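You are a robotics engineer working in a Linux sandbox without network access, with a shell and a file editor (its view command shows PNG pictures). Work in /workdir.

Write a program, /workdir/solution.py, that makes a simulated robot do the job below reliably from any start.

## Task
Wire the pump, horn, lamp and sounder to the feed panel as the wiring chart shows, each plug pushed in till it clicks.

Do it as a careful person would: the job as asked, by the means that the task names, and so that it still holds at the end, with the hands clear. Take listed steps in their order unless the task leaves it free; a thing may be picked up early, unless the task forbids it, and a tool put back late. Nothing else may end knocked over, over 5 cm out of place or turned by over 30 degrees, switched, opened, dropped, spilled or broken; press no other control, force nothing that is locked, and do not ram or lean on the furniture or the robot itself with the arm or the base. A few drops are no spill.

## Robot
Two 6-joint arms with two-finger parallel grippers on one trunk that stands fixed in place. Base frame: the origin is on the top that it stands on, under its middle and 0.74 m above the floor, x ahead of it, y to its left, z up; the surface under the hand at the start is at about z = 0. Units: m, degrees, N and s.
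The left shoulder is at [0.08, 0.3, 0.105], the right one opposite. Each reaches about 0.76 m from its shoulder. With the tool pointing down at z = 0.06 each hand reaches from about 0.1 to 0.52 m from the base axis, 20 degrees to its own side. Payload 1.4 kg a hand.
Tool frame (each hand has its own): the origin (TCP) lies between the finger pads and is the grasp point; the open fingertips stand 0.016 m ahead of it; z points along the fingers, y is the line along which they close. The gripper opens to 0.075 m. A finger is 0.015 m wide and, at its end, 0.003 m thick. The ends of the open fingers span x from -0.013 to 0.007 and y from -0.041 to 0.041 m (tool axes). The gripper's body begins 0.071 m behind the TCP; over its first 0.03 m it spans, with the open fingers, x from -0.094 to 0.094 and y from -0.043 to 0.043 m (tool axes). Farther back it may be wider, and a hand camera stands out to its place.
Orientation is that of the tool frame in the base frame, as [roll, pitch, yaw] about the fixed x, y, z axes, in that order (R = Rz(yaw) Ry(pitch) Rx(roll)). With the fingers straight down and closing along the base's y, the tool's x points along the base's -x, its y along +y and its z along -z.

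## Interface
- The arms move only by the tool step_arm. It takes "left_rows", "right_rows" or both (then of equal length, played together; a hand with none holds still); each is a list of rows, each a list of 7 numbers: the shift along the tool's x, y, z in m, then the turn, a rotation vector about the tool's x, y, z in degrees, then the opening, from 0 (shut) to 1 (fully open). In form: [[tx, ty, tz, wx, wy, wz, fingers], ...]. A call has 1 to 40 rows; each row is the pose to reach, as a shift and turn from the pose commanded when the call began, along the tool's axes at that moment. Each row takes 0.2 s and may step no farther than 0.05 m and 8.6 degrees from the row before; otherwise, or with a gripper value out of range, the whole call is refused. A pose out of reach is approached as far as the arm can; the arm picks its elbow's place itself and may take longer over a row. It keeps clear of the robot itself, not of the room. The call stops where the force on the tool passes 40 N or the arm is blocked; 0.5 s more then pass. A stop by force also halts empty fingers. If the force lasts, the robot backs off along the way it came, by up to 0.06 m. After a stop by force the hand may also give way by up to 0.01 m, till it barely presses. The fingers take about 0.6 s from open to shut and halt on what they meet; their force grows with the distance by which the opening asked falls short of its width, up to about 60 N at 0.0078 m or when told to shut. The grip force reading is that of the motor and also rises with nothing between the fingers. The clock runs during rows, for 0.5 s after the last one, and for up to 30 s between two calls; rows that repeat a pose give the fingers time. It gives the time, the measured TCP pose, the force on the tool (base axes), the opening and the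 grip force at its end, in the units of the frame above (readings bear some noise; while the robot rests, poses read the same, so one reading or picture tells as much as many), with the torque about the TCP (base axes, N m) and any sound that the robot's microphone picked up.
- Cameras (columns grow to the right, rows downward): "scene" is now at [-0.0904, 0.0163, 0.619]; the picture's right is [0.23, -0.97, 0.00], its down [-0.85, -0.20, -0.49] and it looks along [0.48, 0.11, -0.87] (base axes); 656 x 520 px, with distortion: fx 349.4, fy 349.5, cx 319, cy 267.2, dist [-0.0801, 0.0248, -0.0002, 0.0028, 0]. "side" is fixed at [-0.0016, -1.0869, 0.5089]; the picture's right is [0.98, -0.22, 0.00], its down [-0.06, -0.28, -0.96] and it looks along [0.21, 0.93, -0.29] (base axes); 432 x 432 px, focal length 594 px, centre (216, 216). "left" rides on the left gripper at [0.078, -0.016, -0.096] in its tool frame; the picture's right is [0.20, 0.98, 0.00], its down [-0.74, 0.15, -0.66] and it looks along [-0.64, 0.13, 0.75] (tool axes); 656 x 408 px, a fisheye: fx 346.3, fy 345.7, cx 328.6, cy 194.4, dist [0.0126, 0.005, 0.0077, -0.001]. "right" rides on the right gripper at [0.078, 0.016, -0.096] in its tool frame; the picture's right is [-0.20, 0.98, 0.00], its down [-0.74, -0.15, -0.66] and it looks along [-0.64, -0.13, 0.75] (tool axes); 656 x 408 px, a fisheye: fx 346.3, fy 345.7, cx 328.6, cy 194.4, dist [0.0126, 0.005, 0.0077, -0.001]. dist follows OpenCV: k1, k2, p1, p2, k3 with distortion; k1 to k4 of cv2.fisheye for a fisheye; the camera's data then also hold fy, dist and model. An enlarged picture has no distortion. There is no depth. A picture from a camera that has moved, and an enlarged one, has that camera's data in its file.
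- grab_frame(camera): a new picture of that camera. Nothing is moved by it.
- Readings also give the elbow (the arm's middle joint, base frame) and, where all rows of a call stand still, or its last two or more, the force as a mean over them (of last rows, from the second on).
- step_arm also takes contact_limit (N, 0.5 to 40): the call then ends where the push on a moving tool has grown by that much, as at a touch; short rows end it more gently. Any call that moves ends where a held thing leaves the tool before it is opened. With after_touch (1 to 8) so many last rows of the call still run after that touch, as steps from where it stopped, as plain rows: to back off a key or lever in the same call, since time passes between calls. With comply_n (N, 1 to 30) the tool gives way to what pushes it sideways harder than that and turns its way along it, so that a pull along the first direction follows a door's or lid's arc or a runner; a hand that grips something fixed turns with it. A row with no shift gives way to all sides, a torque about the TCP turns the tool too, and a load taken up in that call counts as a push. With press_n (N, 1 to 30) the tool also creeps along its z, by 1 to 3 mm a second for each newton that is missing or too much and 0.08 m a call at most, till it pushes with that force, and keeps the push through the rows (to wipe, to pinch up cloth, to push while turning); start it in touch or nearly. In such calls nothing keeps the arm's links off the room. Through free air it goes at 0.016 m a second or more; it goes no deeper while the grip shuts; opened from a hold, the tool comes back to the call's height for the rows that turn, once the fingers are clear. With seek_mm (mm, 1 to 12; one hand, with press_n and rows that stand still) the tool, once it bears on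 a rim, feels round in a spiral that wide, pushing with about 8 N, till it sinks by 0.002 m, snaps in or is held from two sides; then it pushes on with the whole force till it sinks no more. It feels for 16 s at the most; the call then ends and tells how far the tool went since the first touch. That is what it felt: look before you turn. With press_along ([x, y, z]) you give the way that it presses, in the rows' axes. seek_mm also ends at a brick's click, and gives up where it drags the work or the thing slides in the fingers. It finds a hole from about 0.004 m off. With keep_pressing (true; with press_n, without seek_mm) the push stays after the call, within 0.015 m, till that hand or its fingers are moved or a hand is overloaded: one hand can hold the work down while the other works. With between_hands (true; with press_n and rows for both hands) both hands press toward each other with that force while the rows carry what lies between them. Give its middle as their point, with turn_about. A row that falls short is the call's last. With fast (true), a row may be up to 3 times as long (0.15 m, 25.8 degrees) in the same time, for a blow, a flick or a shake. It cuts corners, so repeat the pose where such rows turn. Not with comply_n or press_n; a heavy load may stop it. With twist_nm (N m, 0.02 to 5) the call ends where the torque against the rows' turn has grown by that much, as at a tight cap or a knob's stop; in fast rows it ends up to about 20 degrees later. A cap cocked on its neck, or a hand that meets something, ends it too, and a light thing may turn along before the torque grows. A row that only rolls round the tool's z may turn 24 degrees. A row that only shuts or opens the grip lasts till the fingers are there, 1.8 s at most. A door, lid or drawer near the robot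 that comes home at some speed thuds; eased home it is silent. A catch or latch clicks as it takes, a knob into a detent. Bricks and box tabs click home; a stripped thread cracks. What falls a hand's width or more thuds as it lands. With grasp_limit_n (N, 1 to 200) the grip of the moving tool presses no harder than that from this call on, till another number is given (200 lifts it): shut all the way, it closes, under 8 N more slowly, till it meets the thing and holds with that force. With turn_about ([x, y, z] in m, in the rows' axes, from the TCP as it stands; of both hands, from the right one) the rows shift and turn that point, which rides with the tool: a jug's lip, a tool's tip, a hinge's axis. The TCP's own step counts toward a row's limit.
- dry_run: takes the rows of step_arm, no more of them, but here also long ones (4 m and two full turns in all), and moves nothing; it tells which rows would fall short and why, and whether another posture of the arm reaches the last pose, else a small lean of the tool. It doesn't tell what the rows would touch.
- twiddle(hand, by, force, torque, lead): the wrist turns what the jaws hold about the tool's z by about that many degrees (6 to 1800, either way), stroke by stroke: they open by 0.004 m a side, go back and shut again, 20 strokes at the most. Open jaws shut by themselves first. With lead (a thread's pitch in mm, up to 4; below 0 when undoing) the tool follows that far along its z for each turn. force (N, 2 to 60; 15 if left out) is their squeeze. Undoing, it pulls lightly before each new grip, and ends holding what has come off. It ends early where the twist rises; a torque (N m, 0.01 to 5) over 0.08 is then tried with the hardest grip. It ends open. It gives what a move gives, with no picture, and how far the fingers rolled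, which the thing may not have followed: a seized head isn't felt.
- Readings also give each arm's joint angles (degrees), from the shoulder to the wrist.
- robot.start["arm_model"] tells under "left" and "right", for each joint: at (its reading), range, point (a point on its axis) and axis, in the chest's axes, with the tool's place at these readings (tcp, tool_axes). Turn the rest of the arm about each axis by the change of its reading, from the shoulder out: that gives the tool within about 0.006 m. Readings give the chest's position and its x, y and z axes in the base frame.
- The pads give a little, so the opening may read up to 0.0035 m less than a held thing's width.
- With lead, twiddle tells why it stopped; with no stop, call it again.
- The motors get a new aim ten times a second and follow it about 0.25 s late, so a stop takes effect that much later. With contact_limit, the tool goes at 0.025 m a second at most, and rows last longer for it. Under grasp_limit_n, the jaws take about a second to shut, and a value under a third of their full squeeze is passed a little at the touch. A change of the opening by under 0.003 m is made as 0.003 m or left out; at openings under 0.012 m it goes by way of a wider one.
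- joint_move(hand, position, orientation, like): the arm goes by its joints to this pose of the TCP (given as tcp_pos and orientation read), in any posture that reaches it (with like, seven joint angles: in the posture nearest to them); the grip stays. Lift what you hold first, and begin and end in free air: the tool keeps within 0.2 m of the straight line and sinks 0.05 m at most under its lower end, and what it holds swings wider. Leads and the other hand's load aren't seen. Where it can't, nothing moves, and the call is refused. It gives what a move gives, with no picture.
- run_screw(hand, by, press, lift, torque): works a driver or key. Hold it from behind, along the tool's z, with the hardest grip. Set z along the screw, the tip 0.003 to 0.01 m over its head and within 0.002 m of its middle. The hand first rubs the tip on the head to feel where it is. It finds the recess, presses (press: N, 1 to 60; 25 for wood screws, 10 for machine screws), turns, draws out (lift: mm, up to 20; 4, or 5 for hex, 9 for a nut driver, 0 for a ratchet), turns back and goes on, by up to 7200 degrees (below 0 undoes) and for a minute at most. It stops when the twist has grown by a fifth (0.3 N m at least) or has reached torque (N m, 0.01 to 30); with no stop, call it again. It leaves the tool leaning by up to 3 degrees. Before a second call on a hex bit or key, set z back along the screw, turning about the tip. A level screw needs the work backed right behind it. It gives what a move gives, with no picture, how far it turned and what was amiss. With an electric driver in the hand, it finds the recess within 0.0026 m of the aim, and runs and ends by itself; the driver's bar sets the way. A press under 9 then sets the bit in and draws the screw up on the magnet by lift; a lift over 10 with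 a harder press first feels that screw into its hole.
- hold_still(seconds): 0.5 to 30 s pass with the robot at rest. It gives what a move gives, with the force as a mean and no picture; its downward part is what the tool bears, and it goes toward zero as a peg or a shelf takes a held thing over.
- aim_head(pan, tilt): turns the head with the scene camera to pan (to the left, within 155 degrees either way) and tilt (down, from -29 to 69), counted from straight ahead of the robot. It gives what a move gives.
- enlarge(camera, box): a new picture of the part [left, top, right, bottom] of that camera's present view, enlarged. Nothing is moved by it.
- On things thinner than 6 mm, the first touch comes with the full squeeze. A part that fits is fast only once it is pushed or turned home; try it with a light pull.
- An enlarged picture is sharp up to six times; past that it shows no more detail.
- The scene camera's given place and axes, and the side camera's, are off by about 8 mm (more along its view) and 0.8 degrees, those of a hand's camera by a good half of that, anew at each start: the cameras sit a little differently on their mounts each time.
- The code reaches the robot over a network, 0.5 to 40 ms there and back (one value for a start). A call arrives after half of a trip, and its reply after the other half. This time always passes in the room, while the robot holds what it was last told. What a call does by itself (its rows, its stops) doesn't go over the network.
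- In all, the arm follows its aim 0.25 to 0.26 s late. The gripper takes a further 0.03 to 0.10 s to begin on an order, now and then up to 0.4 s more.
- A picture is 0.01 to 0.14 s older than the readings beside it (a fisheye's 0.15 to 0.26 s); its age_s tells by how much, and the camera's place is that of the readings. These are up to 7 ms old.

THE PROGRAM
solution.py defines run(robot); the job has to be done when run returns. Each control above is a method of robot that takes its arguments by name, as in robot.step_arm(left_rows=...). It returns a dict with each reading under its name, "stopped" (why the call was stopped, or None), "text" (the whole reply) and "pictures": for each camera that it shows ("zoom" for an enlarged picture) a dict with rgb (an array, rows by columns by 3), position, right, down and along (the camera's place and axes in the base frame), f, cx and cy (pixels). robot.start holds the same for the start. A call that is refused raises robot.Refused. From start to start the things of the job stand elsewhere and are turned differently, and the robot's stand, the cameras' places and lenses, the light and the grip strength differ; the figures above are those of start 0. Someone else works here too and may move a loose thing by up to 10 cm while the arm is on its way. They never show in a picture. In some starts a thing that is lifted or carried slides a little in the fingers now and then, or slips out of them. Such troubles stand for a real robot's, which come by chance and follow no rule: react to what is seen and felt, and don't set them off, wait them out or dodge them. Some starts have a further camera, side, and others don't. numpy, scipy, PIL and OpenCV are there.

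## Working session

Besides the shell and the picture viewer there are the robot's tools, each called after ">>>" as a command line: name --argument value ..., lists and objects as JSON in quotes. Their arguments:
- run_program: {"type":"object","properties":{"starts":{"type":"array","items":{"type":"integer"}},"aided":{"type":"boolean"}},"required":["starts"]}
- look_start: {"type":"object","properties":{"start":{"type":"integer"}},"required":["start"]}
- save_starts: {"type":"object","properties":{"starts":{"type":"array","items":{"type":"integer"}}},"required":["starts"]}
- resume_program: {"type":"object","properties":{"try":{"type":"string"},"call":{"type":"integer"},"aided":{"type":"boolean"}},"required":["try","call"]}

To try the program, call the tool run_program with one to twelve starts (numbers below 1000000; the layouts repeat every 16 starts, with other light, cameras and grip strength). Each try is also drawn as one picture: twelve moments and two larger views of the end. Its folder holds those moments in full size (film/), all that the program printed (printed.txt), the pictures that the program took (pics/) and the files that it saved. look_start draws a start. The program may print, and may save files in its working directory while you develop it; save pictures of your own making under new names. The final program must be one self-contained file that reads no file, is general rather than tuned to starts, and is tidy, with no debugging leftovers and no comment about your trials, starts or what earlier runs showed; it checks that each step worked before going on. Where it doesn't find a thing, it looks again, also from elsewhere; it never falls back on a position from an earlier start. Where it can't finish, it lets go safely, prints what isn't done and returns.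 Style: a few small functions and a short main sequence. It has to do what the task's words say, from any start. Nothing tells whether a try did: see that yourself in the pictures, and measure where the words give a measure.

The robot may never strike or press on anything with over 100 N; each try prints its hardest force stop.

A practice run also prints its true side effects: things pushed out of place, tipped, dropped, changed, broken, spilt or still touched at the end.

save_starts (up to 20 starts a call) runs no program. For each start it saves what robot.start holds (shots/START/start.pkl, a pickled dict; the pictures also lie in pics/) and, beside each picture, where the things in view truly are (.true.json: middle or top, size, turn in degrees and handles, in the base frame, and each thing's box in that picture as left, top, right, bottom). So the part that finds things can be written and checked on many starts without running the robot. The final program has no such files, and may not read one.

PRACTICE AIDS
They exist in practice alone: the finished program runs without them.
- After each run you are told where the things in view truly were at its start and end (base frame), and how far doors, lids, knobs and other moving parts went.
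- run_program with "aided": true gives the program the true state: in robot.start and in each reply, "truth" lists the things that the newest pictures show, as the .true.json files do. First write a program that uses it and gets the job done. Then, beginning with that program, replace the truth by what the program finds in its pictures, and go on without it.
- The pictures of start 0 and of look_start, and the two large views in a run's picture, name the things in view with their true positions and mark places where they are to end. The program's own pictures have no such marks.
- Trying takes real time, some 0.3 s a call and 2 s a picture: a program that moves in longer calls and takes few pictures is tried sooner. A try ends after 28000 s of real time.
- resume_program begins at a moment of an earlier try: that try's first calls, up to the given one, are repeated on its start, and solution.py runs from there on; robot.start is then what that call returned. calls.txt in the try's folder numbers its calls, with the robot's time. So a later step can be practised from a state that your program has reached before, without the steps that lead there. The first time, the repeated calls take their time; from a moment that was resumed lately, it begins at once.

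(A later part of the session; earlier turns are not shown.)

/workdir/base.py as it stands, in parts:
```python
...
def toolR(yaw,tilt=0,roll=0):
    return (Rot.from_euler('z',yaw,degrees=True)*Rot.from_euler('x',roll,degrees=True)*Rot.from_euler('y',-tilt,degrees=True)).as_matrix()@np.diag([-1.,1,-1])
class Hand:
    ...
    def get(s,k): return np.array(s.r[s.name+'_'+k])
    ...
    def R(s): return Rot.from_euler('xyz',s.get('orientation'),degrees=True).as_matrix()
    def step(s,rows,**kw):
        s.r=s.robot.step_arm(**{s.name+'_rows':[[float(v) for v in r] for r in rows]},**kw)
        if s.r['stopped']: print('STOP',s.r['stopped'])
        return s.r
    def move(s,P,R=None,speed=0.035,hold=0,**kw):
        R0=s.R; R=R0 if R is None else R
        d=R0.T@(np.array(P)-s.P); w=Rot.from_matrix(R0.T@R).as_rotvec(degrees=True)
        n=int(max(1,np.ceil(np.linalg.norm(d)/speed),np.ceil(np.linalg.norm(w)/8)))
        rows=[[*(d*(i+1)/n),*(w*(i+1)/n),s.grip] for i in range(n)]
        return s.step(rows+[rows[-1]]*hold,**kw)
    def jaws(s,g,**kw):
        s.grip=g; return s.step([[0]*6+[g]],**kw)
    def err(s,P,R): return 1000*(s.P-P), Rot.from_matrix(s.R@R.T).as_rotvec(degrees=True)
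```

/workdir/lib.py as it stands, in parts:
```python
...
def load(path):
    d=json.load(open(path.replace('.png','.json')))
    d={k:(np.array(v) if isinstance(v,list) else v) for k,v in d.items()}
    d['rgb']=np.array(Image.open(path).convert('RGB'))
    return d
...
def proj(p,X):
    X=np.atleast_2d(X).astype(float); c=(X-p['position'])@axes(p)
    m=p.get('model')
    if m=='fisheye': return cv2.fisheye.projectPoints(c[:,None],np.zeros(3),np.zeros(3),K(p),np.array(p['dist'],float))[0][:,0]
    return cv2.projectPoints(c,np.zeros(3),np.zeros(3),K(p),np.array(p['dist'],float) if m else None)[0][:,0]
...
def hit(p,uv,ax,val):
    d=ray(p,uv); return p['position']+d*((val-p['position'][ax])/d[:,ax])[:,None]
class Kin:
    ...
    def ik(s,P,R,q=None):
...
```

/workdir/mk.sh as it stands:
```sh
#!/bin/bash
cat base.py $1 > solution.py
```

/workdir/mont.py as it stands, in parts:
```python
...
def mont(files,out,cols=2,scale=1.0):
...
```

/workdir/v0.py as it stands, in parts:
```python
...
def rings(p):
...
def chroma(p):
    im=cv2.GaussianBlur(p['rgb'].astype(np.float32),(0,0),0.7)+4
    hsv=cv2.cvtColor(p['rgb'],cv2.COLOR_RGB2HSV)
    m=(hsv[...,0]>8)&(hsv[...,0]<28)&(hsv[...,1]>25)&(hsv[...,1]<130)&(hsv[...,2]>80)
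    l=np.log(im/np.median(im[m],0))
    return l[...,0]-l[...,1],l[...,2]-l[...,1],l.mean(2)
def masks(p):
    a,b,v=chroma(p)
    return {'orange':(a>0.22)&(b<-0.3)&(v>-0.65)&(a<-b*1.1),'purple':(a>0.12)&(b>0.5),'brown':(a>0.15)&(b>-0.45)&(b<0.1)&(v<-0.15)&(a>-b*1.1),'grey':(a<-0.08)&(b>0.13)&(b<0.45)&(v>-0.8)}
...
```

View /workdir/pics/a.png

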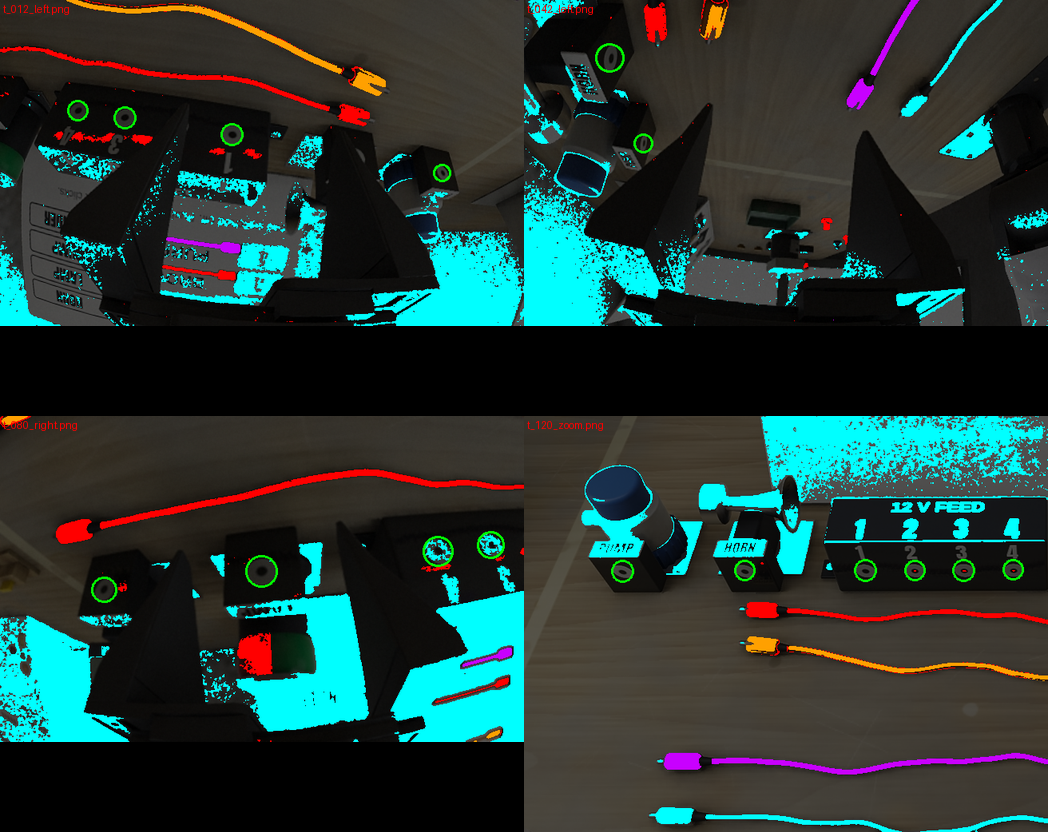

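```bash
cd /workdir; cat > cal.py <<'E'
from v0 import *
import sys,glob
TR={'orange':[(0.355,0.285,82),(0.291,-0.2,-97)],'grey':[(0.183,0.322,88),(0.17,-0.168,-91)],'brown':[(0.398,0.294,88),(0.385,-0.195,-91)],'purple':[(0.234,0.329,90),(0.234,-0.16,-90)]}
PL=[(c,np.array([x+0.002*np.cos(np.radians(a)),y+0.002*np.sin(np.radians(a)),0.0075])) for c in TR for x,y,a in TR[c]]
def plugobs(p,tol):
    M=masks(p); a,b,v=chroma(p); M['orange']|=(a>0.15)&(b<-0.2)&(v>-0.1); out=[]
    for c,X in PL:
        if (X-p['position'])@p['along']<0.03: continue
        s=p['f']/np.linalg.norm(X-p['position']); uv=proj(p,X)[0]
        k=int(0.009*s)|1; m=cv2.morphologyEx(M[c].astype(np.uint8),cv2.MORPH_CLOSE,np.ones((3,3)))
        m=cv2.morphologyEx(m,cv2.MORPH_OPEN,cv2.getStructuringElement(cv2.MORPH_ELLIPSE,(k,k)))
        n,l,st,ce=cv2.connectedComponentsWithStats(m)
        for i in range(1,n):
            x,y,w,h,A=st[i]
            if np.linalg.norm(ce[i]-uv)<tol*s and 0.6<A/(0.03*0.015*s*s)<1.4 and x>1 and y>1 and x+w<654 and y+h<m.shape[0]-2: out.append((X,ce[i]))
    return out
def moved(p,x):
    q=dict(p); R=Rot.from_rotvec(x[3:]).as_matrix(); q['position']=p['position']+x[:3]
    for k in ('right','down','along'): q[k]=R@p[k]
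    return q
if __name__=='__main__':
  for run in ('004_start0','004_start16'):
    zs=[load(f) for f in sorted(glob.glob(f'runs/{run}/pics/*zoom.png'))]
    ob=[(p,X,uv) for p in zs for X,uv in plugobs(p,0.03)]
    r=least_squares(lambda x:np.concatenate([proj(moved(p,x),X)[0]-uv for p,X,uv in ob]+[x[:3]/0.008*.5,x[3:]/0.014*.5]),np.zeros(6))
    print(len(ob),r.x,np.abs(r.fun).max())
    for p in zs:
        rr=rings(p); rr=rr[np.argsort(rr[:,0])]; print(hit(moved(p,r.x),rr[:,:2],2,0.031), rr[:,3]/p['f']*((hit(moved(p,r.x),rr[:,:2],2,0.031)-p['position'])@p['along']))
E
python3 cal.py
```

```text
7 [0.0075 0.0053 0.0029 0.0128 0.0081 0.0057] 1.1531435470776614
[[0.4271 0.4316 0.031 ]
 [0.4273 0.311  0.031 ]
 [0.4272 0.1926 0.031 ]
 [0.4273 0.1444 0.031 ]
 [0.4274 0.0961 0.031 ]
 [0.4274 0.0479 0.031 ]] [0.0216 0.0202 0.0204 0.0202 0.0205 0.0194]
[[ 0.4275  0.0479  0.031 ]
 [ 0.4276 -0.0704  0.031 ]
 [ 0.4277 -0.1907  0.031 ]] [0.0204 0.0197 0.0203]
5 [-0.0064  0.004   0.008   0.0097 -0.0079  0.027 ] 0.9631827473570389
[[0.4252 0.4301 0.031 ]
 [0.4257 0.31   0.031 ]
 [0.4262 0.1919 0.031 ]
 [0.4264 0.1437 0.031 ]
 [0.4267 0.0955 0.031 ]
 [0.4269 0.0474 0.031 ]] [0.022  0.02   0.0189 0.0192 0.0195 0.0193]
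[[ 0.4269  0.0474  0.031 ]
 [ 0.4275 -0.0709  0.031 ]
 [ 0.4281 -0.1913  0.031 ]] [0.0188 0.0195 0.0194]
```

```bash
cd /workdir; cat > cal2.py <<'E'
from cal import *
YS=0.12+np.array([.31,.19,.072,.024,-.024,-.072,-.19,-.31])
SK=np.c_[np.full(8,0.428),YS,np.full(8,0.030)]
def views(run):
    log=pickle.load(open(f'runs/{run}/log.pkl','rb')); out=[]
    for name,r,p in log:
        ob=plugobs(p,0.035)
        for g in rings(p):
            d=ray(p,g[:2])[0]; V=SK-p['position']; e=np.linalg.norm(np.cross(V,d),axis=1); i=e.argmin()
            if e[i]<0.03 and 0.7<g[3]/p['f']*np.linalg.norm(V[i])/0.02<1.4: ob.append((SK[i],g[:2]))
        out.append((name,r,p,ob))
    return out
if __name__=='__main__':
  np.set_printoptions(precision=1)
  for run in ('004_start0','004_start16'):
    V=views(run); pickle.dump(V,open(f'views_{run}.pkl','wb'))
    for name,r,p,ob in V:
        if len(ob)<4: print(name,'few',len(ob)); continue
        X=np.array([o[0] for o in ob]); uv=np.array([o[1] for o in ob])
        f=least_squares(lambda x:np.r_[(proj(moved(p,x),X)-uv).ravel(),x[:3]/0.03,x[3:]/0.2],np.zeros(6),loss='soft_l1')
        T=np.array(r[name+'_tcp_pos']); dT=f.x[:3]+Rot.from_rotvec(f.x[3:]).apply(T-p['position'])+p['position']-T
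        print(name[0],np.array(r[name+'_joint angles'])[[0,1,3,4,5,6]].astype(int),len(ob),'cam',f.x[:3]*1e3,'tcp',dT*1e3,'rot',np.degrees(f.x[3:]),'res %.1f'%np.abs(f.fun).max())
E
python3 cal2.py
```

```text
l [ -6  -8 118  50  87  -6] 6 cam [-1.  -5.3 -9.9] tcp [ 0.1 -3.2 -7.5] rot [-0.4 -1.4  1.4] res 2.5
l [ 21  -4 114  51  97  20] 6 cam [9.2 1.  5.9] tcp [5.4 2.8 0.3] rot [0.1 3.1 0.9] res 2.9
l [ 44  14  93  57 103  42] 6 cam [ 7.3 -0.5 -5.8] tcp [ 6.4  3.2 -6.4] rot [1.1 0.5 1.3] res 0.2
l [ 30  14 103  45  99  28] 5 cam [ 5.8 -1.  -4.5] tcp [ 4.9  2.4 -5.1] rot [0.7 0.4 1.4] res 0.2
l [ 37   5 104  70  90  37] 5 cam [ 7.8 -1.9 -5.5] tcp [ 6.9  2.  -5.5] rot [1.3 0.3 1.3] res 0.3
l [ 51 -14 112  61 113  47] 9 cam [17.5 -0.5 13.5] tcp [13.9  2.6  5.8] rot [1.  4.  1.2] res 0.9
l [  7 -12 115  64 105  51] 4 cam [-3.1  5.8 -2.2] tcp [-2.1  4.5 -3.1] rot [-1.  -0.5 -0.2] res 1.7
l [  8  -5 114  74 109  99] 4 cam [4.4 3.2 2.3] tcp [1.8 2.2 1.4] rot [-0.6  0.9  0.9] res 8.0
l [-21 -14 123  71  89  68] 4 cam [5.7 1.3 0.4] tcp [ 1.8 -0.5 -0.2] rot [-0.9  1.6  1. ] res 0.8
l [ 21 -11 115  57  82 -22] 7 cam [ 4.6 -1.1  0.3] tcp [ 3.6  0.8 -2.9] rot [0.3 1.9 1.1] res 1.5
l [ -6  -8 118  50  87  -5] 6 cam [ -1.4  -4.5 -10.1] tcp [-0.3 -2.3 -7.6] rot [-0.5 -1.4  1.5] res 2.5
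r [ 21  -4 114  51  97  20] 4 cam [16.9 -5.5  6.7] tcp [12.1 -1.6 -1.7] rot [-0.9  4.7  2.7] res 0.6
r [ 38   7 101  55 102  36] 5 cam [18.2 -5.   8.3] tcp [12.9 -3.2 -0.3] rot [-1.6  4.9  2. ] res 0.6
r [ 54  33  66  68 105  52] 6 cam [18.4 -6.5  4.2] tcp [14.3 -4.6 -2.6] rot [-1.8  4.   2.2] res 0.6
r [ 38  21  92  49 102  36] 5 cam [14.2 -5.9  2.5] tcp [ 9.3 -3.4 -5.7] rot [-1.5  4.7  2.4] res 0.5
r [ 40   8 101  70  90  40] 6 cam [10.8 -2.1  0. ] tcp [ 8.5 -1.7 -1.9] rot [-1.1  1.6  1.7] res 1.5
r [ 64   9  88  67 116  61] 9 cam [10.  -4.6 -6.8] tcp [10.5 -2.9 -6.3] rot [-2.5  0.1  1.7] res 2.2
right few 3
r [ 34   6 102  79 108 116] 5 cam [-2.2 -2.6 -5.3] tcp [ 3.  -3.7 -3. ] rot [-1.3  0.4  3. ] res 2.5
r [ 16 -14 122  71  90  96] 4 cam [ 0.4 -1.  -6.7] tcp [ 2.5 -4.2 -4. ] rot [-1.9  0.7  2.3] res 1.0
r [ 39   0 105  54  88  -5] 5 cam [24.8 -3.  13.5] tcp [15.6 -1.5  3.5] rot [-1.4  5.8  2.1] res 0.8
r [ 21  -4 114  51  97  20] 4 cam [17.6 -5.4  7.9] tcp [12.1 -1.7 -1.3] rot [-0.9  5.1  2.6] res 0.6
l [ -6  -9 118  50  87  -6] 6 cam [-3.1 -4.9  1. ] tcp [-4.6 -3.  -1. ] rot [-0.1  1.1  1.1] res 1.9
l [ 21  -4 114  51  97  20] 4 cam [-1.7 -1.4 -0.6] tcp [-3.   1.1 -2.2] rot [0.5 0.9 1. ] res 0.1
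l [ 44  15  92  58 103  42] 7 cam [-0.  -0.  -1.5] tcp [-1.2  2.9 -2.6] rot [1.2 0.8 0.8] res 0.2
l [ 30  14 103  45 100  29] 5 cam [-0.9 -0.5 -1.4] tcp [-2.1  2.5 -2.6] rot [0.9 0.8 1.1] res 0.1
l [ 37   5 104  70  90  37] 6 cam [ 2.3 -3.7  0.7] tcp [0.7 1.  0.4] rot [1.6 0.6 1.5] res 1.9
l [ 51 -14 112  62 112  47] 9 cam [11.9  0.5 18.3] tcp [7.6 3.2 9.3] rot [1.2 4.8 0.9] res 0.6
l [  7 -12 115  64 105  51] 5 cam [-0.9 -0.5  1.7] tcp [-2.3 -0.4  0.4] rot [-0.3  0.8  0.4] res 1.9
left few 3
l [-21 -14 123  71  90  68] 4 cam [ 7.  -1.4  5.4] tcp [ 2.8 -3.3  4.7] rot [-0.9  1.7  1. ] res 0.5
l [ 21 -10 114  57  81 -22] 7 cam [-0.6  5.3  3.9] tcp [-1.9  7.4  0.2] rot [0.6 2.  0.9] res 5.0
l [ -6  -8 118  50  87  -6] 6 cam [-3.1 -5.2  1.6] tcp [-4.8 -3.5 -0.8] rot [-0.2  1.3  1.1] res 2.1
right few 3
r [ 38   6 102  54 102  36] 4 cam [23.7 -9.7  0.9] tcp [18.4 -8.2 -7.8] rot [-1.9  5.   2. ] res 0.8
r [ 53  33  65  68 105  52] 6 cam [23.1 -9.7 -3.5] tcp [ 18.9  -8.2 -10.4] rot [-2.2  4.1  2.2] res 0.8
r [ 38  21  92  49 102  36] 5 cam [  2.1 -34.6  -2.3] tcp [  1.  -15.4  -6.2] rot [2.1 2.  9. ] res 31.8
r [ 40   8 101  70  90  40] 5 cam [ 13.   -8.1 -11.9] tcp [ 11.2  -7.9 -13.4] rot [-1.4  1.4  1.9] res 1.6
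r [ 64   9  89  67 116  60] 9 cam [18.2 -8.9 -9.6] tcp [ 18.   -7.7 -10.6] rot [-2.8  0.9  1.6] res 1.9
right few 3
r [ 34   6 102  79 107 116] 5 cam [ -4.3 -12.2 -11.3] tcp [ -0.  -12.8  -9.9] rot [-0.8  1.1  2.9] res 2.4
r [ 16 -14 123  71  89  95] 4 cam [ -3.   -6.2 -15. ] tcp [ -1.5  -9.2 -12.5] rot [-1.8  1.3  2.6] res 1.1
r [ 39   0 105  54  88  -5] 6 cam [32.  -0.3  8.8] tcp [22.3 -0.2 -2.6] rot [-2.1  6.4  1.9] res 1.1
right few 3
```

```bash
cd /workdir
cat > e2.py <<'E'
def box(p,X,half):
    c=np.array(X)-p['position']; z=c@p['along']; u=p['cx']+p['f']*(c@p['right'])/z; v=p['cy']+p['f']*(c@p['down'])/z; r=half*p['f']/z
    return [int(u-r),int(v-r),int(u+r),int(v+r)]
def run(robot):
    side=robot.start['pictures']['side']; log=[]
    h=Hand(robot,'right')
    for yaw,tilt,roll,g in ((-21,0,-15,1),(69,-15,0,1),(69,-15,0,0.35)):
        h.grip=g
        for i in range(2): h.move((0.27,-0.36,0.22),toolR(yaw,tilt,roll),hold=3)
        z=robot.enlarge(camera='side',box=box(side,h.P+[0,0,0.08],0.12))['pictures']['zoom']
        log.append((h.P,h.R,z))
    h.move((0.15,-0.5,0.32),toolR(-70,0))
    l=Hand(robot,'left'); l.move((0.15,0.5,0.22),toolR(70,0))
    robot.enlarge(camera='side',box=box(side,(0.47,0.0,0.06),0.17))
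    robot.enlarge(camera='side',box=box(side,(0.47,0.3,0.06),0.15))
    pickle.dump(log,open('log.pkl','wb'))
E
./mk.sh e2.py
```

```text
(no output)
```

>>> run_program --starts '[0]'

```text
start 0: the program ran to its end; ended at 8 s after 13 calls; force stops 0; side effects: none; picture: runs/005_start0/film.png
truly, at the start (base frame, m): orange lead middle [0.323, 0.043, 0.003]; orange plug middle [0.355, 0.285, 0.008], turned -8.0 degrees; orange plug middle [0.291, -0.2, 0.008], turned 173.0 degrees; grey lead middle [0.177, 0.077, 0.003]; grey plug middle [0.183, 0.322, 0.008], turned -2.0 degrees; grey plug middle [0.17, -0.168, 0.008], turned 179.0 degrees; brown lead middle [0.391, 0.05, 0.003]; brown plug middle [0.398, 0.294, 0.008], turned -2.0 degrees; brown plug middle [0.385, -0.195, 0.008], turned 179.0 degrees; purple lead middle [0.234, 0.084, 0.003]; purple plug middle [0.234, 0.329, 0.008], turned 0.0 degrees; purple plug middle [0.234, -0.16, 0.008], turned -180.0 degrees; yellow fuse middle [0.41, -0.315, 0.022], turned -90.0 degrees; red fuse middle [0.41, -0.355, 0.022], turned -90.0 degrees; blue fuse middle [0.41, -0.395, 0.022], turned -90.0 degrees; fuse rack middle [0.41, -0.395, 0.011], turned 0.0 degrees
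truly, at the end (base frame, m): orange lead middle [0.323, 0.043, 0.003]; orange plug middle [0.355, 0.285, 0.008], turned -8.0 degrees; orange plug middle [0.291, -0.2, 0.008], turned 173.0 degrees; grey lead middle [0.177, 0.077, 0.003]; grey plug middle [0.183, 0.322, 0.008], turned -2.0 degrees; grey plug middle [0.17, -0.168, 0.008], turned 179.0 degrees; brown lead middle [0.391, 0.05, 0.003]; brown plug middle [0.398, 0.294, 0.008], turned -2.0 degrees; brown plug middle [0.385, -0.195, 0.008], turned 179.0 degrees; purple lead middle [0.234, 0.084, 0.003]; purple plug middle [0.234, 0.329, 0.008], turned 0.0 degrees; purple plug middle [0.234, -0.16, 0.008], turned -180.0 degrees; red rocker switch middle [0.318, -0.407, 0.017], turned -82.0 degrees; yellow rocker switch middle [0.24, -0.349, 0.017], turned -90.0 degrees; red fuse middle [0.41, -0.355, 0.022], turned -90.0 degrees; yellow fuse middle [0.41, -0.315, 0.022], turned -90.0 degrees
```

```bash
cd /workdir; python3 - <<'E'
from lib import *
import glob,mont
run=sorted(glob.glob('runs/005*'))[0]
log=pickle.load(open(run+'/log.pkl','rb')); T=[]
for k,(P,R,z) in enumerate(log):
    im=np.ascontiguousarray((255*(z['rgb']/255.)**0.6).astype(np.uint8)); im=cv2.resize(im,None,fx=1.5,fy=1.5)
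    ax=R[:,0] if k==0 else R[:,1]
    for a in np.arange(-0.1,0.101,0.02):
        for b in np.arange(-0.18,0.021,0.02):
            u,v=proj(z,P+a*ax+b*R[:,2])[0]*1.5
            cv2.circle(im,(int(u),int(v)),2,(255,0,0) if abs(a)<1e-6 or abs(b)<1e-6 else (0,255,0),-1)
    Image.fromarray(im).save(f'pics/g{k}.png'); T.append(f'pics/g{k}.png')
fs=sorted(glob.glob(run+'/pics/*zoom.png'))[-2:]
for k,f in enumerate(fs):
    z=load(f); im=cv2.resize(z['rgb'],None,fx=1.5,fy=1.5)
    for y in ((-0.07,-0.19),(0.43,0.31))[k]:
      for a in np.arange(0,0.121,0.02):
        for b in np.arange(0,0.141,0.02):
            u,v=proj(z,[0.428+a,y,b])[0]*1.5; cv2.circle(im,(int(u),int(v)),2,(255,0,0) if y in(-0.07,0.43) else (0,255,0),-1)
    Image.fromarray(im).save(f'pics/g{k+3}.png'); T.append(f'pics/g{k+3}.png')
mont.mont([T[0],T[2],T[3],T[4]],'pics/a.png',2,1)
E
```

```text
(no output)
```

View /workdir/pics/a.png

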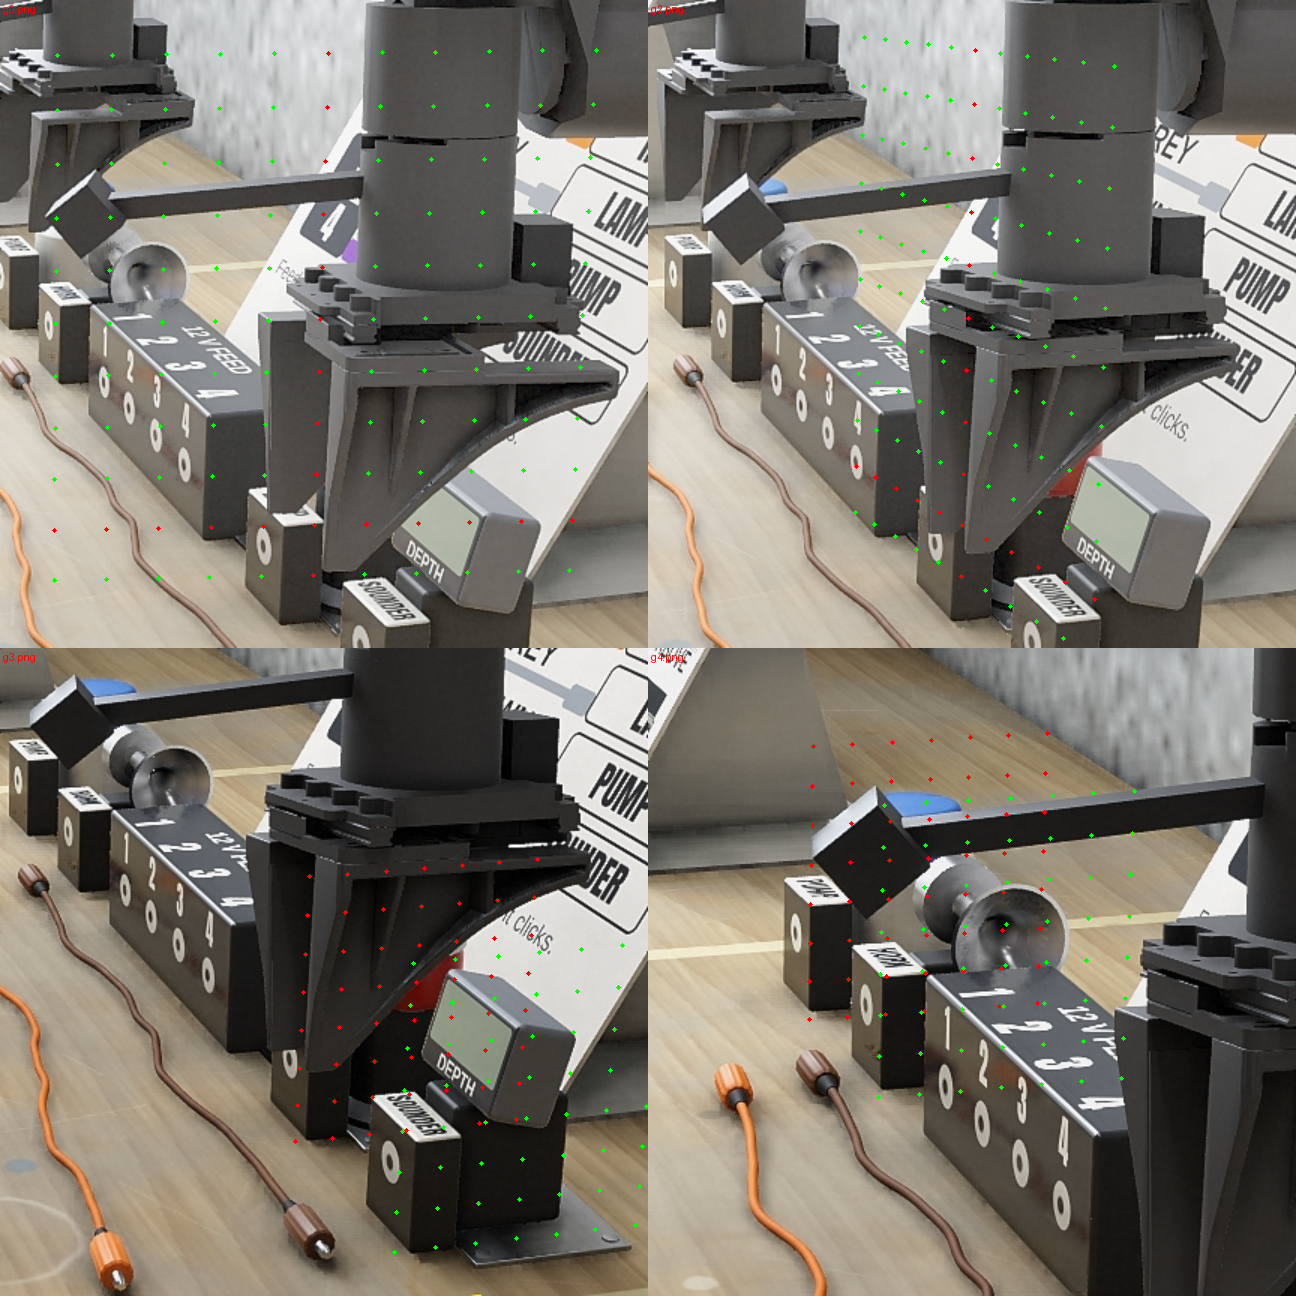

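```bash
cd /workdir; cat runs/005_start0/calls.txt; cat runs/005_start0/printed.txt; python3 - <<'E'
from lib import *
for P,R,z in pickle.load(open('runs/005_start0/log.pkl','rb')): print(P,Rot.from_matrix(R).as_euler('xyz',degrees=True))
d=pickle.load(open('shots/0/start.pkl','rb'))
k=Kin(d['arm_model']['right'],np.array(d['chest position']))
for a in ((-21,0,-15),(69,-15,0)):
    q,m=k.ik(np.array((0.27,-0.36,0.22)),toolR(*a)); print(np.degrees(q),m)
E
```

```text
1 1.2 s step_arm
2 1.9 s step_arm
3 2.0 s enlarge
4 2.7 s step_arm
5 3.5 s step_arm
6 3.5 s enlarge
7 4.8 s step_arm
8 5.5 s step_arm
9 5.6 s enlarge
10 6.4 s step_arm
11 8.4 s step_arm
12 8.4 s enlarge
13 8.4 s enlarge
[ 0.3362 -0.3265  0.169 ] [-173.6    0.   170.1]
[ 0.3296 -0.3302  0.1707] [-172.8   -0.9  176.3]
[ 0.3238 -0.3331  0.1714] [-172.6   -2.1 -176.4]
[ -7.5504   3.5406  80.2519  99.7622 104.5832  13.9009] [140.4496  91.5406  78.2519 -11.7622  73.4168 104.0991]
[  4.7714  -2.4195  89.0809  99.9744 103.4798 -63.447 ] [152.7714  85.5805  85.9191 -11.9744  74.5202  54.553 ]
```

```bash
cd /workdir
cat > e2.py <<'E'
def box(p,X,half):
    c=np.array(X)-p['position']; z=c@p['along']; u=p['cx']+p['f']*(c@p['right'])/z; v=p['cy']+p['f']*(c@p['down'])/z; r=half*p['f']/z
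    return [int(u-r),int(v-r),int(u+r),int(v+r)]
def run(robot):
    side=robot.start['pictures']['side']; log=[]
    h=Hand(robot,'right')
    h.move((0.33,-0.3,0.15),toolR(0,20))
    for yaw,tilt,roll,g in ((-17,20,-25,0),(73,0,0,0.4)):
        h.grip=g
        for i in range(2): h.move((0.24,-0.3,0.12),toolR(yaw,tilt,roll),hold=3)
        print(h.r['text'][-200:])
        z=robot.enlarge(camera='side',box=box(side,h.P+[0,0,0.06],0.11))['pictures']['zoom']
        log.append((h.P,h.R,z))
    h.move((0.2,-0.3,0.15),toolR(0,20))
    h.move((0.0,-0.55,0.22),toolR(-90,10))
    l=Hand(robot,'left'); l.move((0.33,0.3,0.15),toolR(0,20)); l.move((0.15,0.5,0.22),toolR(70,0))
    robot.enlarge(camera='side',box=box(side,(0.47,-0.1,0.06),0.11))
    robot.enlarge(camera='side',box=box(side,(0.47,0.35,0.06),0.13))
    pickle.dump(log,open('log.pkl','wb'))
E
./mk.sh e2.py
```

```text
(no output)
```

>>> run_program --starts '[0]'

```text
start 0: the program ran to its end; ended at 18 s after 13 calls; force stops 0; side effects: none; picture: runs/006_start0/film.png
truly, at the start (base frame, m): orange lead middle [0.323, 0.043, 0.003]; orange plug middle [0.355, 0.285, 0.008], turned -8.0 degrees; orange plug middle [0.291, -0.2, 0.008], turned 173.0 degrees; grey lead middle [0.177, 0.077, 0.003]; grey plug middle [0.183, 0.322, 0.008], turned -2.0 degrees; grey plug middle [0.17, -0.168, 0.008], turned 179.0 degrees; brown lead middle [0.391, 0.05, 0.003]; brown plug middle [0.398, 0.294, 0.008], turned -2.0 degrees; brown plug middle [0.385, -0.195, 0.008], turned 179.0 degrees; purple lead middle [0.234, 0.084, 0.003]; purple plug middle [0.234, 0.329, 0.008], turned 0.0 degrees; purple plug middle [0.234, -0.16, 0.008], turned -180.0 degrees; yellow fuse middle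 [0.41, -0.315, 0.022], turned -90.0 degrees; red fuse middle [0.41, -0.355, 0.022], turned -90.0 degrees; blue fuse middle [0.41, -0.395, 0.022], turned -90.0 degrees; fuse rack middle [0.41, -0.395, 0.011], turned 0.0 degrees
truly, at the end (base frame, m): orange lead middle [0.323, 0.043, 0.003]; orange plug middle [0.355, 0.285, 0.008], turned -8.0 degrees; orange plug middle [0.291, -0.2, 0.008], turned 173.0 degrees; grey lead middle [0.177, 0.077, 0.003]; grey plug middle [0.183, 0.322, 0.008], turned -2.0 degrees; grey plug middle [0.17, -0.168, 0.008], turned 179.0 degrees; brown lead middle [0.391, 0.05, 0.003]; brown plug middle [0.398, 0.294, 0.008], turned -2.0 degrees; brown plug middle [0.385, -0.195, 0.008], turned 179.0 degrees; purple lead middle [0.234, 0.084, 0.003]; purple plug middle [0.234, 0.329, 0.008], turned 0.0 degrees; purple plug middle [0.234, -0.16, 0.008], turned -180.0 degrees; green scrap tray middle [0.245, 0.69, 0.013], turned -90.0 degrees; white rocker switch middle [0.24, -0.465, 0.017], turned -98.0 degrees; new red valve middle [0.125, 0.71, 0.013], turned -90.0 degrees; blue rocker switch middle [0.24, -0.407, 0.017], turned -94.0 degrees
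88]
right joints allow a turn about the tool's z of: [80.0, -170.0]
chest position: [-0.0, -0.0002, 0.1048]
chest axes: [[1.0, 0.0, 0.0], [0.0, 1.0, 0.0], [0.0, 0.0, 1.0]]
head pan, tilt: [13.2, 60.3]
81]
right joints allow a turn about the tool's z of: [200.0, -50.0]
chest position: [-0.0, -0.0002, 0.1048]
chest axes: [[1.0, 0.0, 0.0], [0.0, 1.0, 0.0], [0.0, 0.0, 1.0]]
head pan, tilt: [13.2, 60.3]
```

```bash
cd /workdir; python3 - <<'E'
from lib import *
import glob,mont
run=sorted(glob.glob('runs/006*'))[0]
log=pickle.load(open(run+'/log.pkl','rb')); T=[]
for k,(P,R,z) in enumerate(log):
    im=np.ascontiguousarray((255*(z['rgb']/255.)**0.6).astype(np.uint8)); im=cv2.resize(im,None,fx=1.5,fy=1.5)
    ax=R[:,0] if k==0 else R[:,1]
    for a in np.arange(-0.1,0.101,0.02):
        for b in np.arange(-0.18,0.021,0.02):
            u,v=proj(z,P+a*ax+b*R[:,2])[0]*1.5
            cv2.circle(im,(int(u),int(v)),2,(255,0,0) if abs(a)<1e-6 or abs(b)<1e-6 else (0,255,0),-1)
    Image.fromarray(im).save(f'pics/g{k}.png'); T.append(f'pics/g{k}.png')
fs=sorted(glob.glob(run+'/pics/*zoom.png'))[-2:]
for k,f in enumerate(fs):
    z=load(f); im=cv2.resize(z['rgb'],None,fx=1.5,fy=1.5)
    for y in ((-0.07,-0.19),(0.43,0.31))[k]:
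      for a in np.arange(0,0.121,0.02):
        for b in np.arange(0,0.141,0.02):
            u,v=proj(z,[0.428+a,y,b])[0]*1.5; cv2.circle(im,(int(u),int(v)),2,(255,0,0) if y in(-0.07,0.43) else (0,255,0),-1)
    Image.fromarray(im).save(f'pics/g{k+3}.png'); T.append(f'pics/g{k+3}.png')
mont.mont(T,'pics/a.png',2,1)
E
```

```text
(no output)
```

View /workdir/pics/a.png

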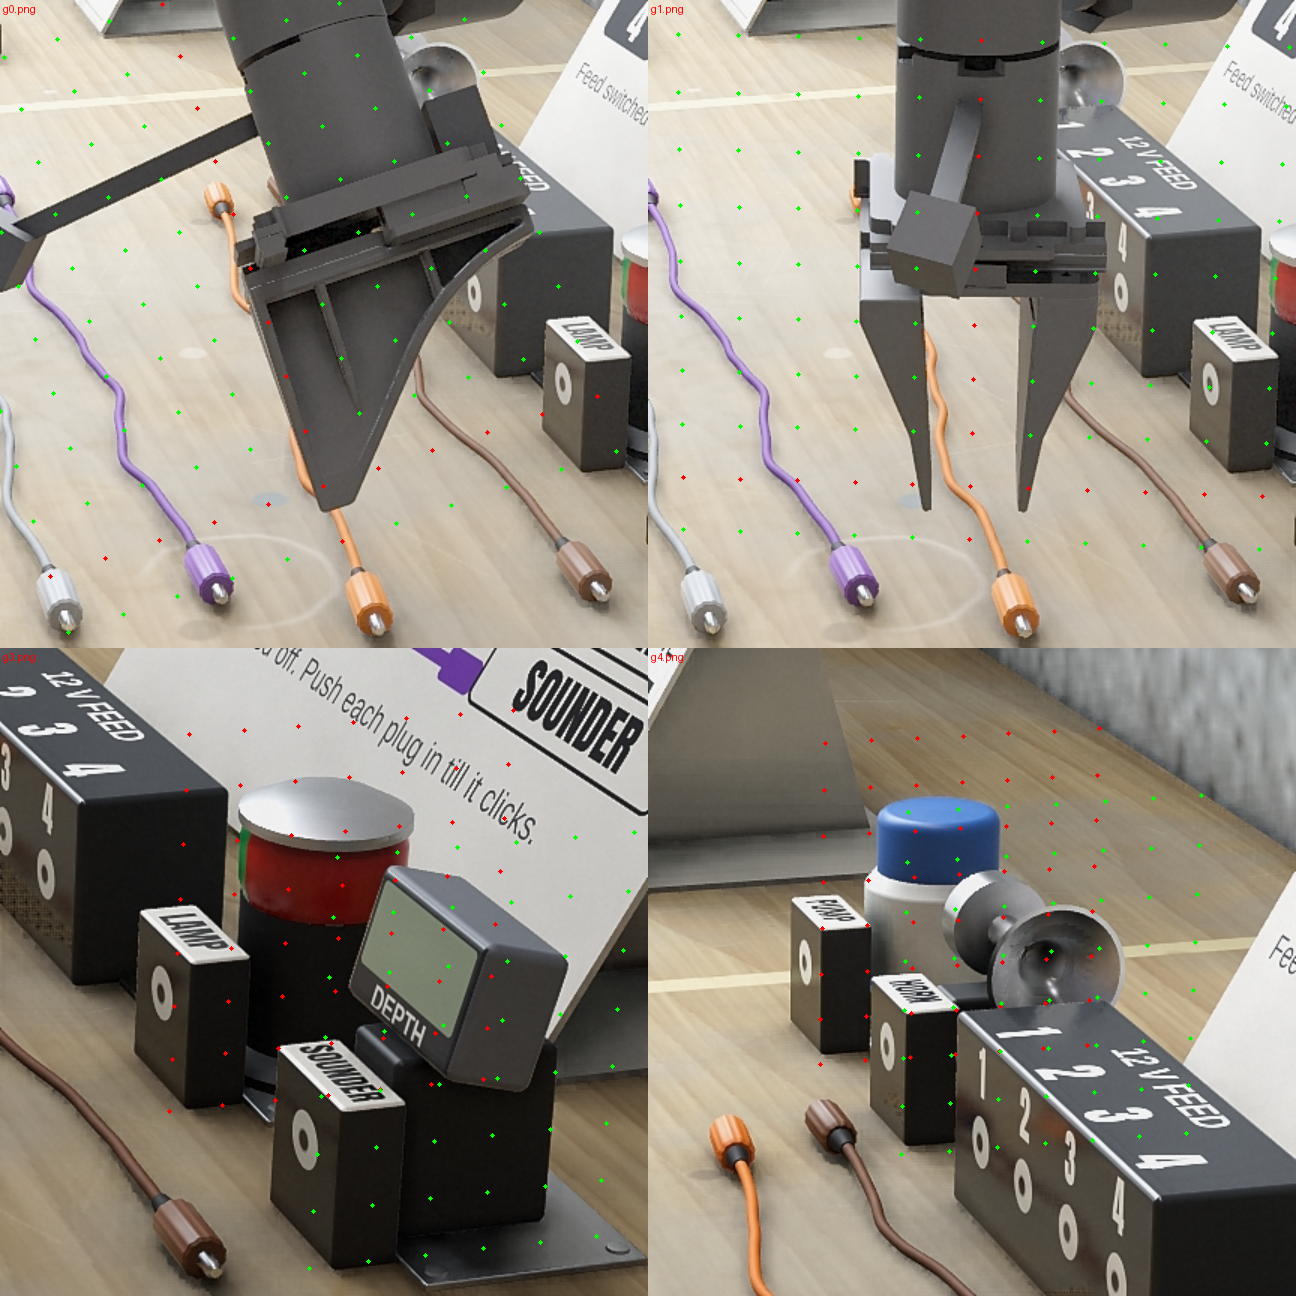

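```bash
cd /workdir
python3 - <<'E'
from lib import *
d=pickle.load(open('shots/0/start.pkl','rb'))
kl=Kin(d['arm_model']['left'],np.array(d['chest position'])); kr=Kin(d['arm_model']['right'],np.array(d['chest position']))
ys=np.arange(0.5,-0.11,-0.05)
def f(k,x,y,*a):
    q,m=k.ik(np.array([x,y,0.02]),toolR(*a)); return '%3.0f'%m.min() if m.min()>-20 else '  .'
for a in ((90,35),(70,35),(110,35),(90,0),(0,35)):
    print(a,'left | right;  y=',ys)
    for x in np.arange(0.41,0.07,-0.05):
        print('%.2f'%x,' '.join(f(kl,x,y,*a) for y in ys),' | ',' '.join(f(kr,x,y,*a) for y in ys))
E
```

```text
(90, 35) left | right;  y= [ 0.5   0.45  0.4   0.35  0.3   0.25  0.2   0.15  0.1   0.05  0.   -0.05 -0.1 ]
0.41  48  44  36  26  16   7  -1  -8 -14 -19   .   .   .  |    .   .   .   .   .   .   .  41  48  51  52  51  48
0.36  54  48  37  26  14   4  -5 -12 -19   .   .   .   .  |    .   .   .   .   .   .  42  51  56  58  59  57  54
0.31  48  45  39  25  12  -0 -10 -18   .   .   .   .   .  |    .   .   .   .   .  28  51  58  62  64  60  53  48
0.26  38  35  34  25   8  -6 -16   .   .   .   .   .   .  |    .   .   .   .   .  47  57  63  67  60  51  43  38
0.21  29  26  25  24   2 -14   .   .   .   .   .   .   .  |    .   .   .   .   .  53  61  67  64  53  43  35  29
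0.16  23  19  18  20  -8   .   .   .   .   .   .   .   .  |    .   .   .   .  33  56  64  70  59  48  38  29  23
0.11  18  14  14   6   .   .   .   .   .   .   .   .   .  |    .   .   .   .  41  58  66  69  56  44  34  25  18
(70, 35) left | right;  y= [ 0.5   0.45  0.4   0.35  0.3   0.25  0.2   0.15  0.1   0.05  0.   -0.05 -0.1 ]
0.41  63  60  55  50  41  31  22  14   7   1 -13   .   .  |    .   .   .   .   .   .  28  52  58  62  64  64  63
0.36  52  48  47  48  39  27  17   8   1  -4  -9   .   .  |    .   .   .   .   .   .  51  59  64  68  64  57  51
0.31  41  37  36  38  36  22  11   2  -5 -10 -15 -18   .  |    .   .   .   .   .  39  57  64  69  64  55  47  41
0.26  32  28  27  28  31  15   3  -6 -12 -17   .   .   .  |    .   .   .   .   .  51  61  67  68  56  47  38  32
0.21  25  21  19  21  24   5  -7 -15   .   .   .   .   .  |    .   .   .   .  15  55  64  70  62  50  40  32  25
0.16  20  15  14  16  10 -10   .   .   .   .   .   .   .  |    .   .   .   .  33  57  65  70  58  47  36  27  20
0.11  18  13  12   6 -20   .   .   .   .   .   .   .   .  |    .   .   .   .  37  57  65  70  57  45  34  25  18
(110, 35) left | right;  y= [ 0.5   0.45  0.4   0.35  0.3   0.25  0.2   0.15  0.1   0.05  0.   -0.05 -0.1 ]
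0.41  30  21  12   3  -6 -13   .   .   .   .   .   .   .  |    .   .   .   .   .   .   .   .  29  33  34  33  30
0.36  33  24  13   3  -7 -16   .   .   .   .   .   .   .  |    .   .   .   .   .   .   .  34  40  42  42  41  33
0.31  38  27  15   3  -9 -19   .   .   .   .   .   .   .  |    .   .   .   .   .   .  36  44  48  50  50  47  38
0.26  44  32  18   2 -12   .   .   .   .   .   .   .   .  |    .   .   .   .   .  32  46  52  55  57  56  51  44
0.21  36  33  21   2 -16   .   .   .   .   .   .   .   .  |    .   .   .   .   .  43  52  58  61  59  49  42  36
0.16  28  24  23   1   .   .   .   .   .   .   .   .   .  |    .   .   .   .   .  49  57  63  64  52  42  34  28
0.11  22  18  17  -1   .   .   .   .   .   .   .   .   .  |    .   .   .   .  31  53  61  66  59  48  37  29  22
(90, 0) left | right;  y= [ 0.5   0.45  0.4   0.35  0.3   0.25  0.2   0.15  0.1   0.05  0.   -0.05 -0.1 ]
0.41  24  28  30  32  33  27  19  11   4  -2  -8 -13 -17  |    .   .   .   .   .   .   .   .   .   .  10  19  24
0.36  29  32  34  35  36  27  17   9   1  -6 -12 -18   .  |    .   .   .   .   .   .   .   .   .   8  19  25  29
0.31  33  35  36  37  37  27  15   5  -4 -11 -18   .   .  |    .   .   .   .   .   .   .   .  -0  17  24  29  33
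0.26  35  37  37  37  36  26  12   0 -10 -18   .   .   .  |    .   .   .   .   .   .   .   .  11  22  28  32  35
0.21  37  37  36  32  28  26   8  -7 -18   .   .   .   .  |    .   .   .   .   .   .   .   .  16  25  31  34  37
0.16  37  37  32  26  22  21  -1 -19   .   .   .   .   .  |    .   .   .   .   .   .   .   4  19  27  32  36  37
0.11  37  36  28  21  14   9   .   .   .   .   .   .   .  |    .   .   .   .   .   .   .   8  21  28  33  36  37
(0, 35) left | right;  y= [ 0.5   0.45  0.4   0.35  0.3   0.25  0.2   0.15  0.1   0.05  0.   -0.05 -0.1 ]
0.41  60  53  48  44  43  44  48  53  60  64  58  51  41  |    .   .   .   .   .   .   .  24  41  51  58  64  60
0.36  51  43  38  34  33  34  38  43  51  60  58  52  43  |    .   .   .   .   .   .   .  31  43  52  58  60  51
0.31  43  35  29  25  24  25  29  35  43  53  57  51  43  |    .   .   .   .   .   .   .  33  43  51  57  53  43
0.26  38  29  23  18  17  18  23  29  38  48  54  48  41  |    .   .   .   .   .   .  16  32  41  48  54  48  38
0.21  35  26  19  14  13  14  19  26  35  45  48  44  38  |    .   .   .   .   .   .  15  29  38  44  48  45  35
0.16  34  25  18  14   9  14  18  25  34  39  37  36  33  |    .   .   .   .   .   .  12  25  33  36  37  39  34
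0.11  25  24  20   6  -8   6  20  24  25  25  26  26  26  |    .   .   .   .   .   .   6  20  26  26  26  25  25
```

```bash
cd /workdir; cat > e3.py <<'E'
TIP=np.array([0.007,0,0.016])
def short(r):
    return ' | '.join(l for l in r['text'].split('\n') if not l.startswith(('left_','right_','chest','head','left joints','right joints')))
def tr(robot,name,near):
    t=robot.grab_frame(camera='scene')['truth'] if near is None else near[1]
    return t
def plug(r,c,P):
    t=[t for t in r['truth'] if t['name']==c+' plug']
    t=min(t,key=lambda t:np.linalg.norm(np.array(t['centre'])-P)); return np.array(t['centre']),t['yaw'],t['tilt']
def zoom(h): return h.robot.enlarge(camera=h.name,box=[248,70,408,230])
def run(robot):
    robot.aim_head(pan=0,tilt=55)
    h=Hand(robot,'left'); h.move((0.3,0.33,0.12),toolR(0,25))
    R=toolR(90,35); T=np.array([0.234,0.329-0.0075,0]); P=T-R@TIP
    h.grip=0.5
    h.move(P+[0,0,0.06],R); h.move(P+[0,0,0.035],R,hold=2); h.move(P+[0,0,0.035],R,hold=2)
    robot.grab_frame(camera='left'); zoom(h)
    h.move(P+[0,0,0.012],R,hold=1)
    r=h.move(P+[0,0,-0.015],R,speed=0.003,contact_limit=6); print('touch',short(r),h.err(P,R),h.get('contact_force'))
    zoom(h)
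    r=h.jaws(0); print('grip',short(r),h.get('finger_gap'),h.get('gripper_force'),h.err(P,R))
    g=zoom(h); print(plug(g,'purple',h.P))
    r=h.move(h.P+[0,0,0.06],R); g=zoom(h); print('lift',plug(g,'purple',h.P),h.P+h.R@TIP,h.get('finger_gap'))
    R=toolR(0,35); S=np.array([0.428,0.048,0.030])
    P=S-[0.0325,0,0.007]-R@TIP
    h.move(P+[-0.08,0.05,0.04],R); robot.grab_frame(camera='scene'); robot.grab_frame(camera='left')
    h.move(P+[-0.03,0,0.0],R,hold=1)
    for d in (0.03,0.03,0.004,0.004):
        g=zoom(h); C,yaw,tilt=plug(g,'purple',h.P); print(d,C,yaw,tilt,h.P+h.R@TIP)
        h.move(h.P+S-[0.025+d,0,0]-C,R,hold=2)
    g=zoom(h); print(plug(g,'purple',h.P)); robot.grab_frame(camera='left')
    ax=h.R.T@[1,0,0]
    for n in (10,15,20,25,30):
        r=h.step([[0]*7]*8,press_n=n,press_along=[float(v) for v in ax]); print(n,short(r),h.P+h.R@TIP,h.get('contact_force'),plug(zoom(h),'purple',h.P))
        if 'click' in r['text']: break
    print(r.keys())
    h.jaws(0.4); h.move(h.P+[-0.02,0,0.05]); print(plug(zoom(h),'purple',h.P))
E
./mk.sh e3.py
```

```text
(no output)
```

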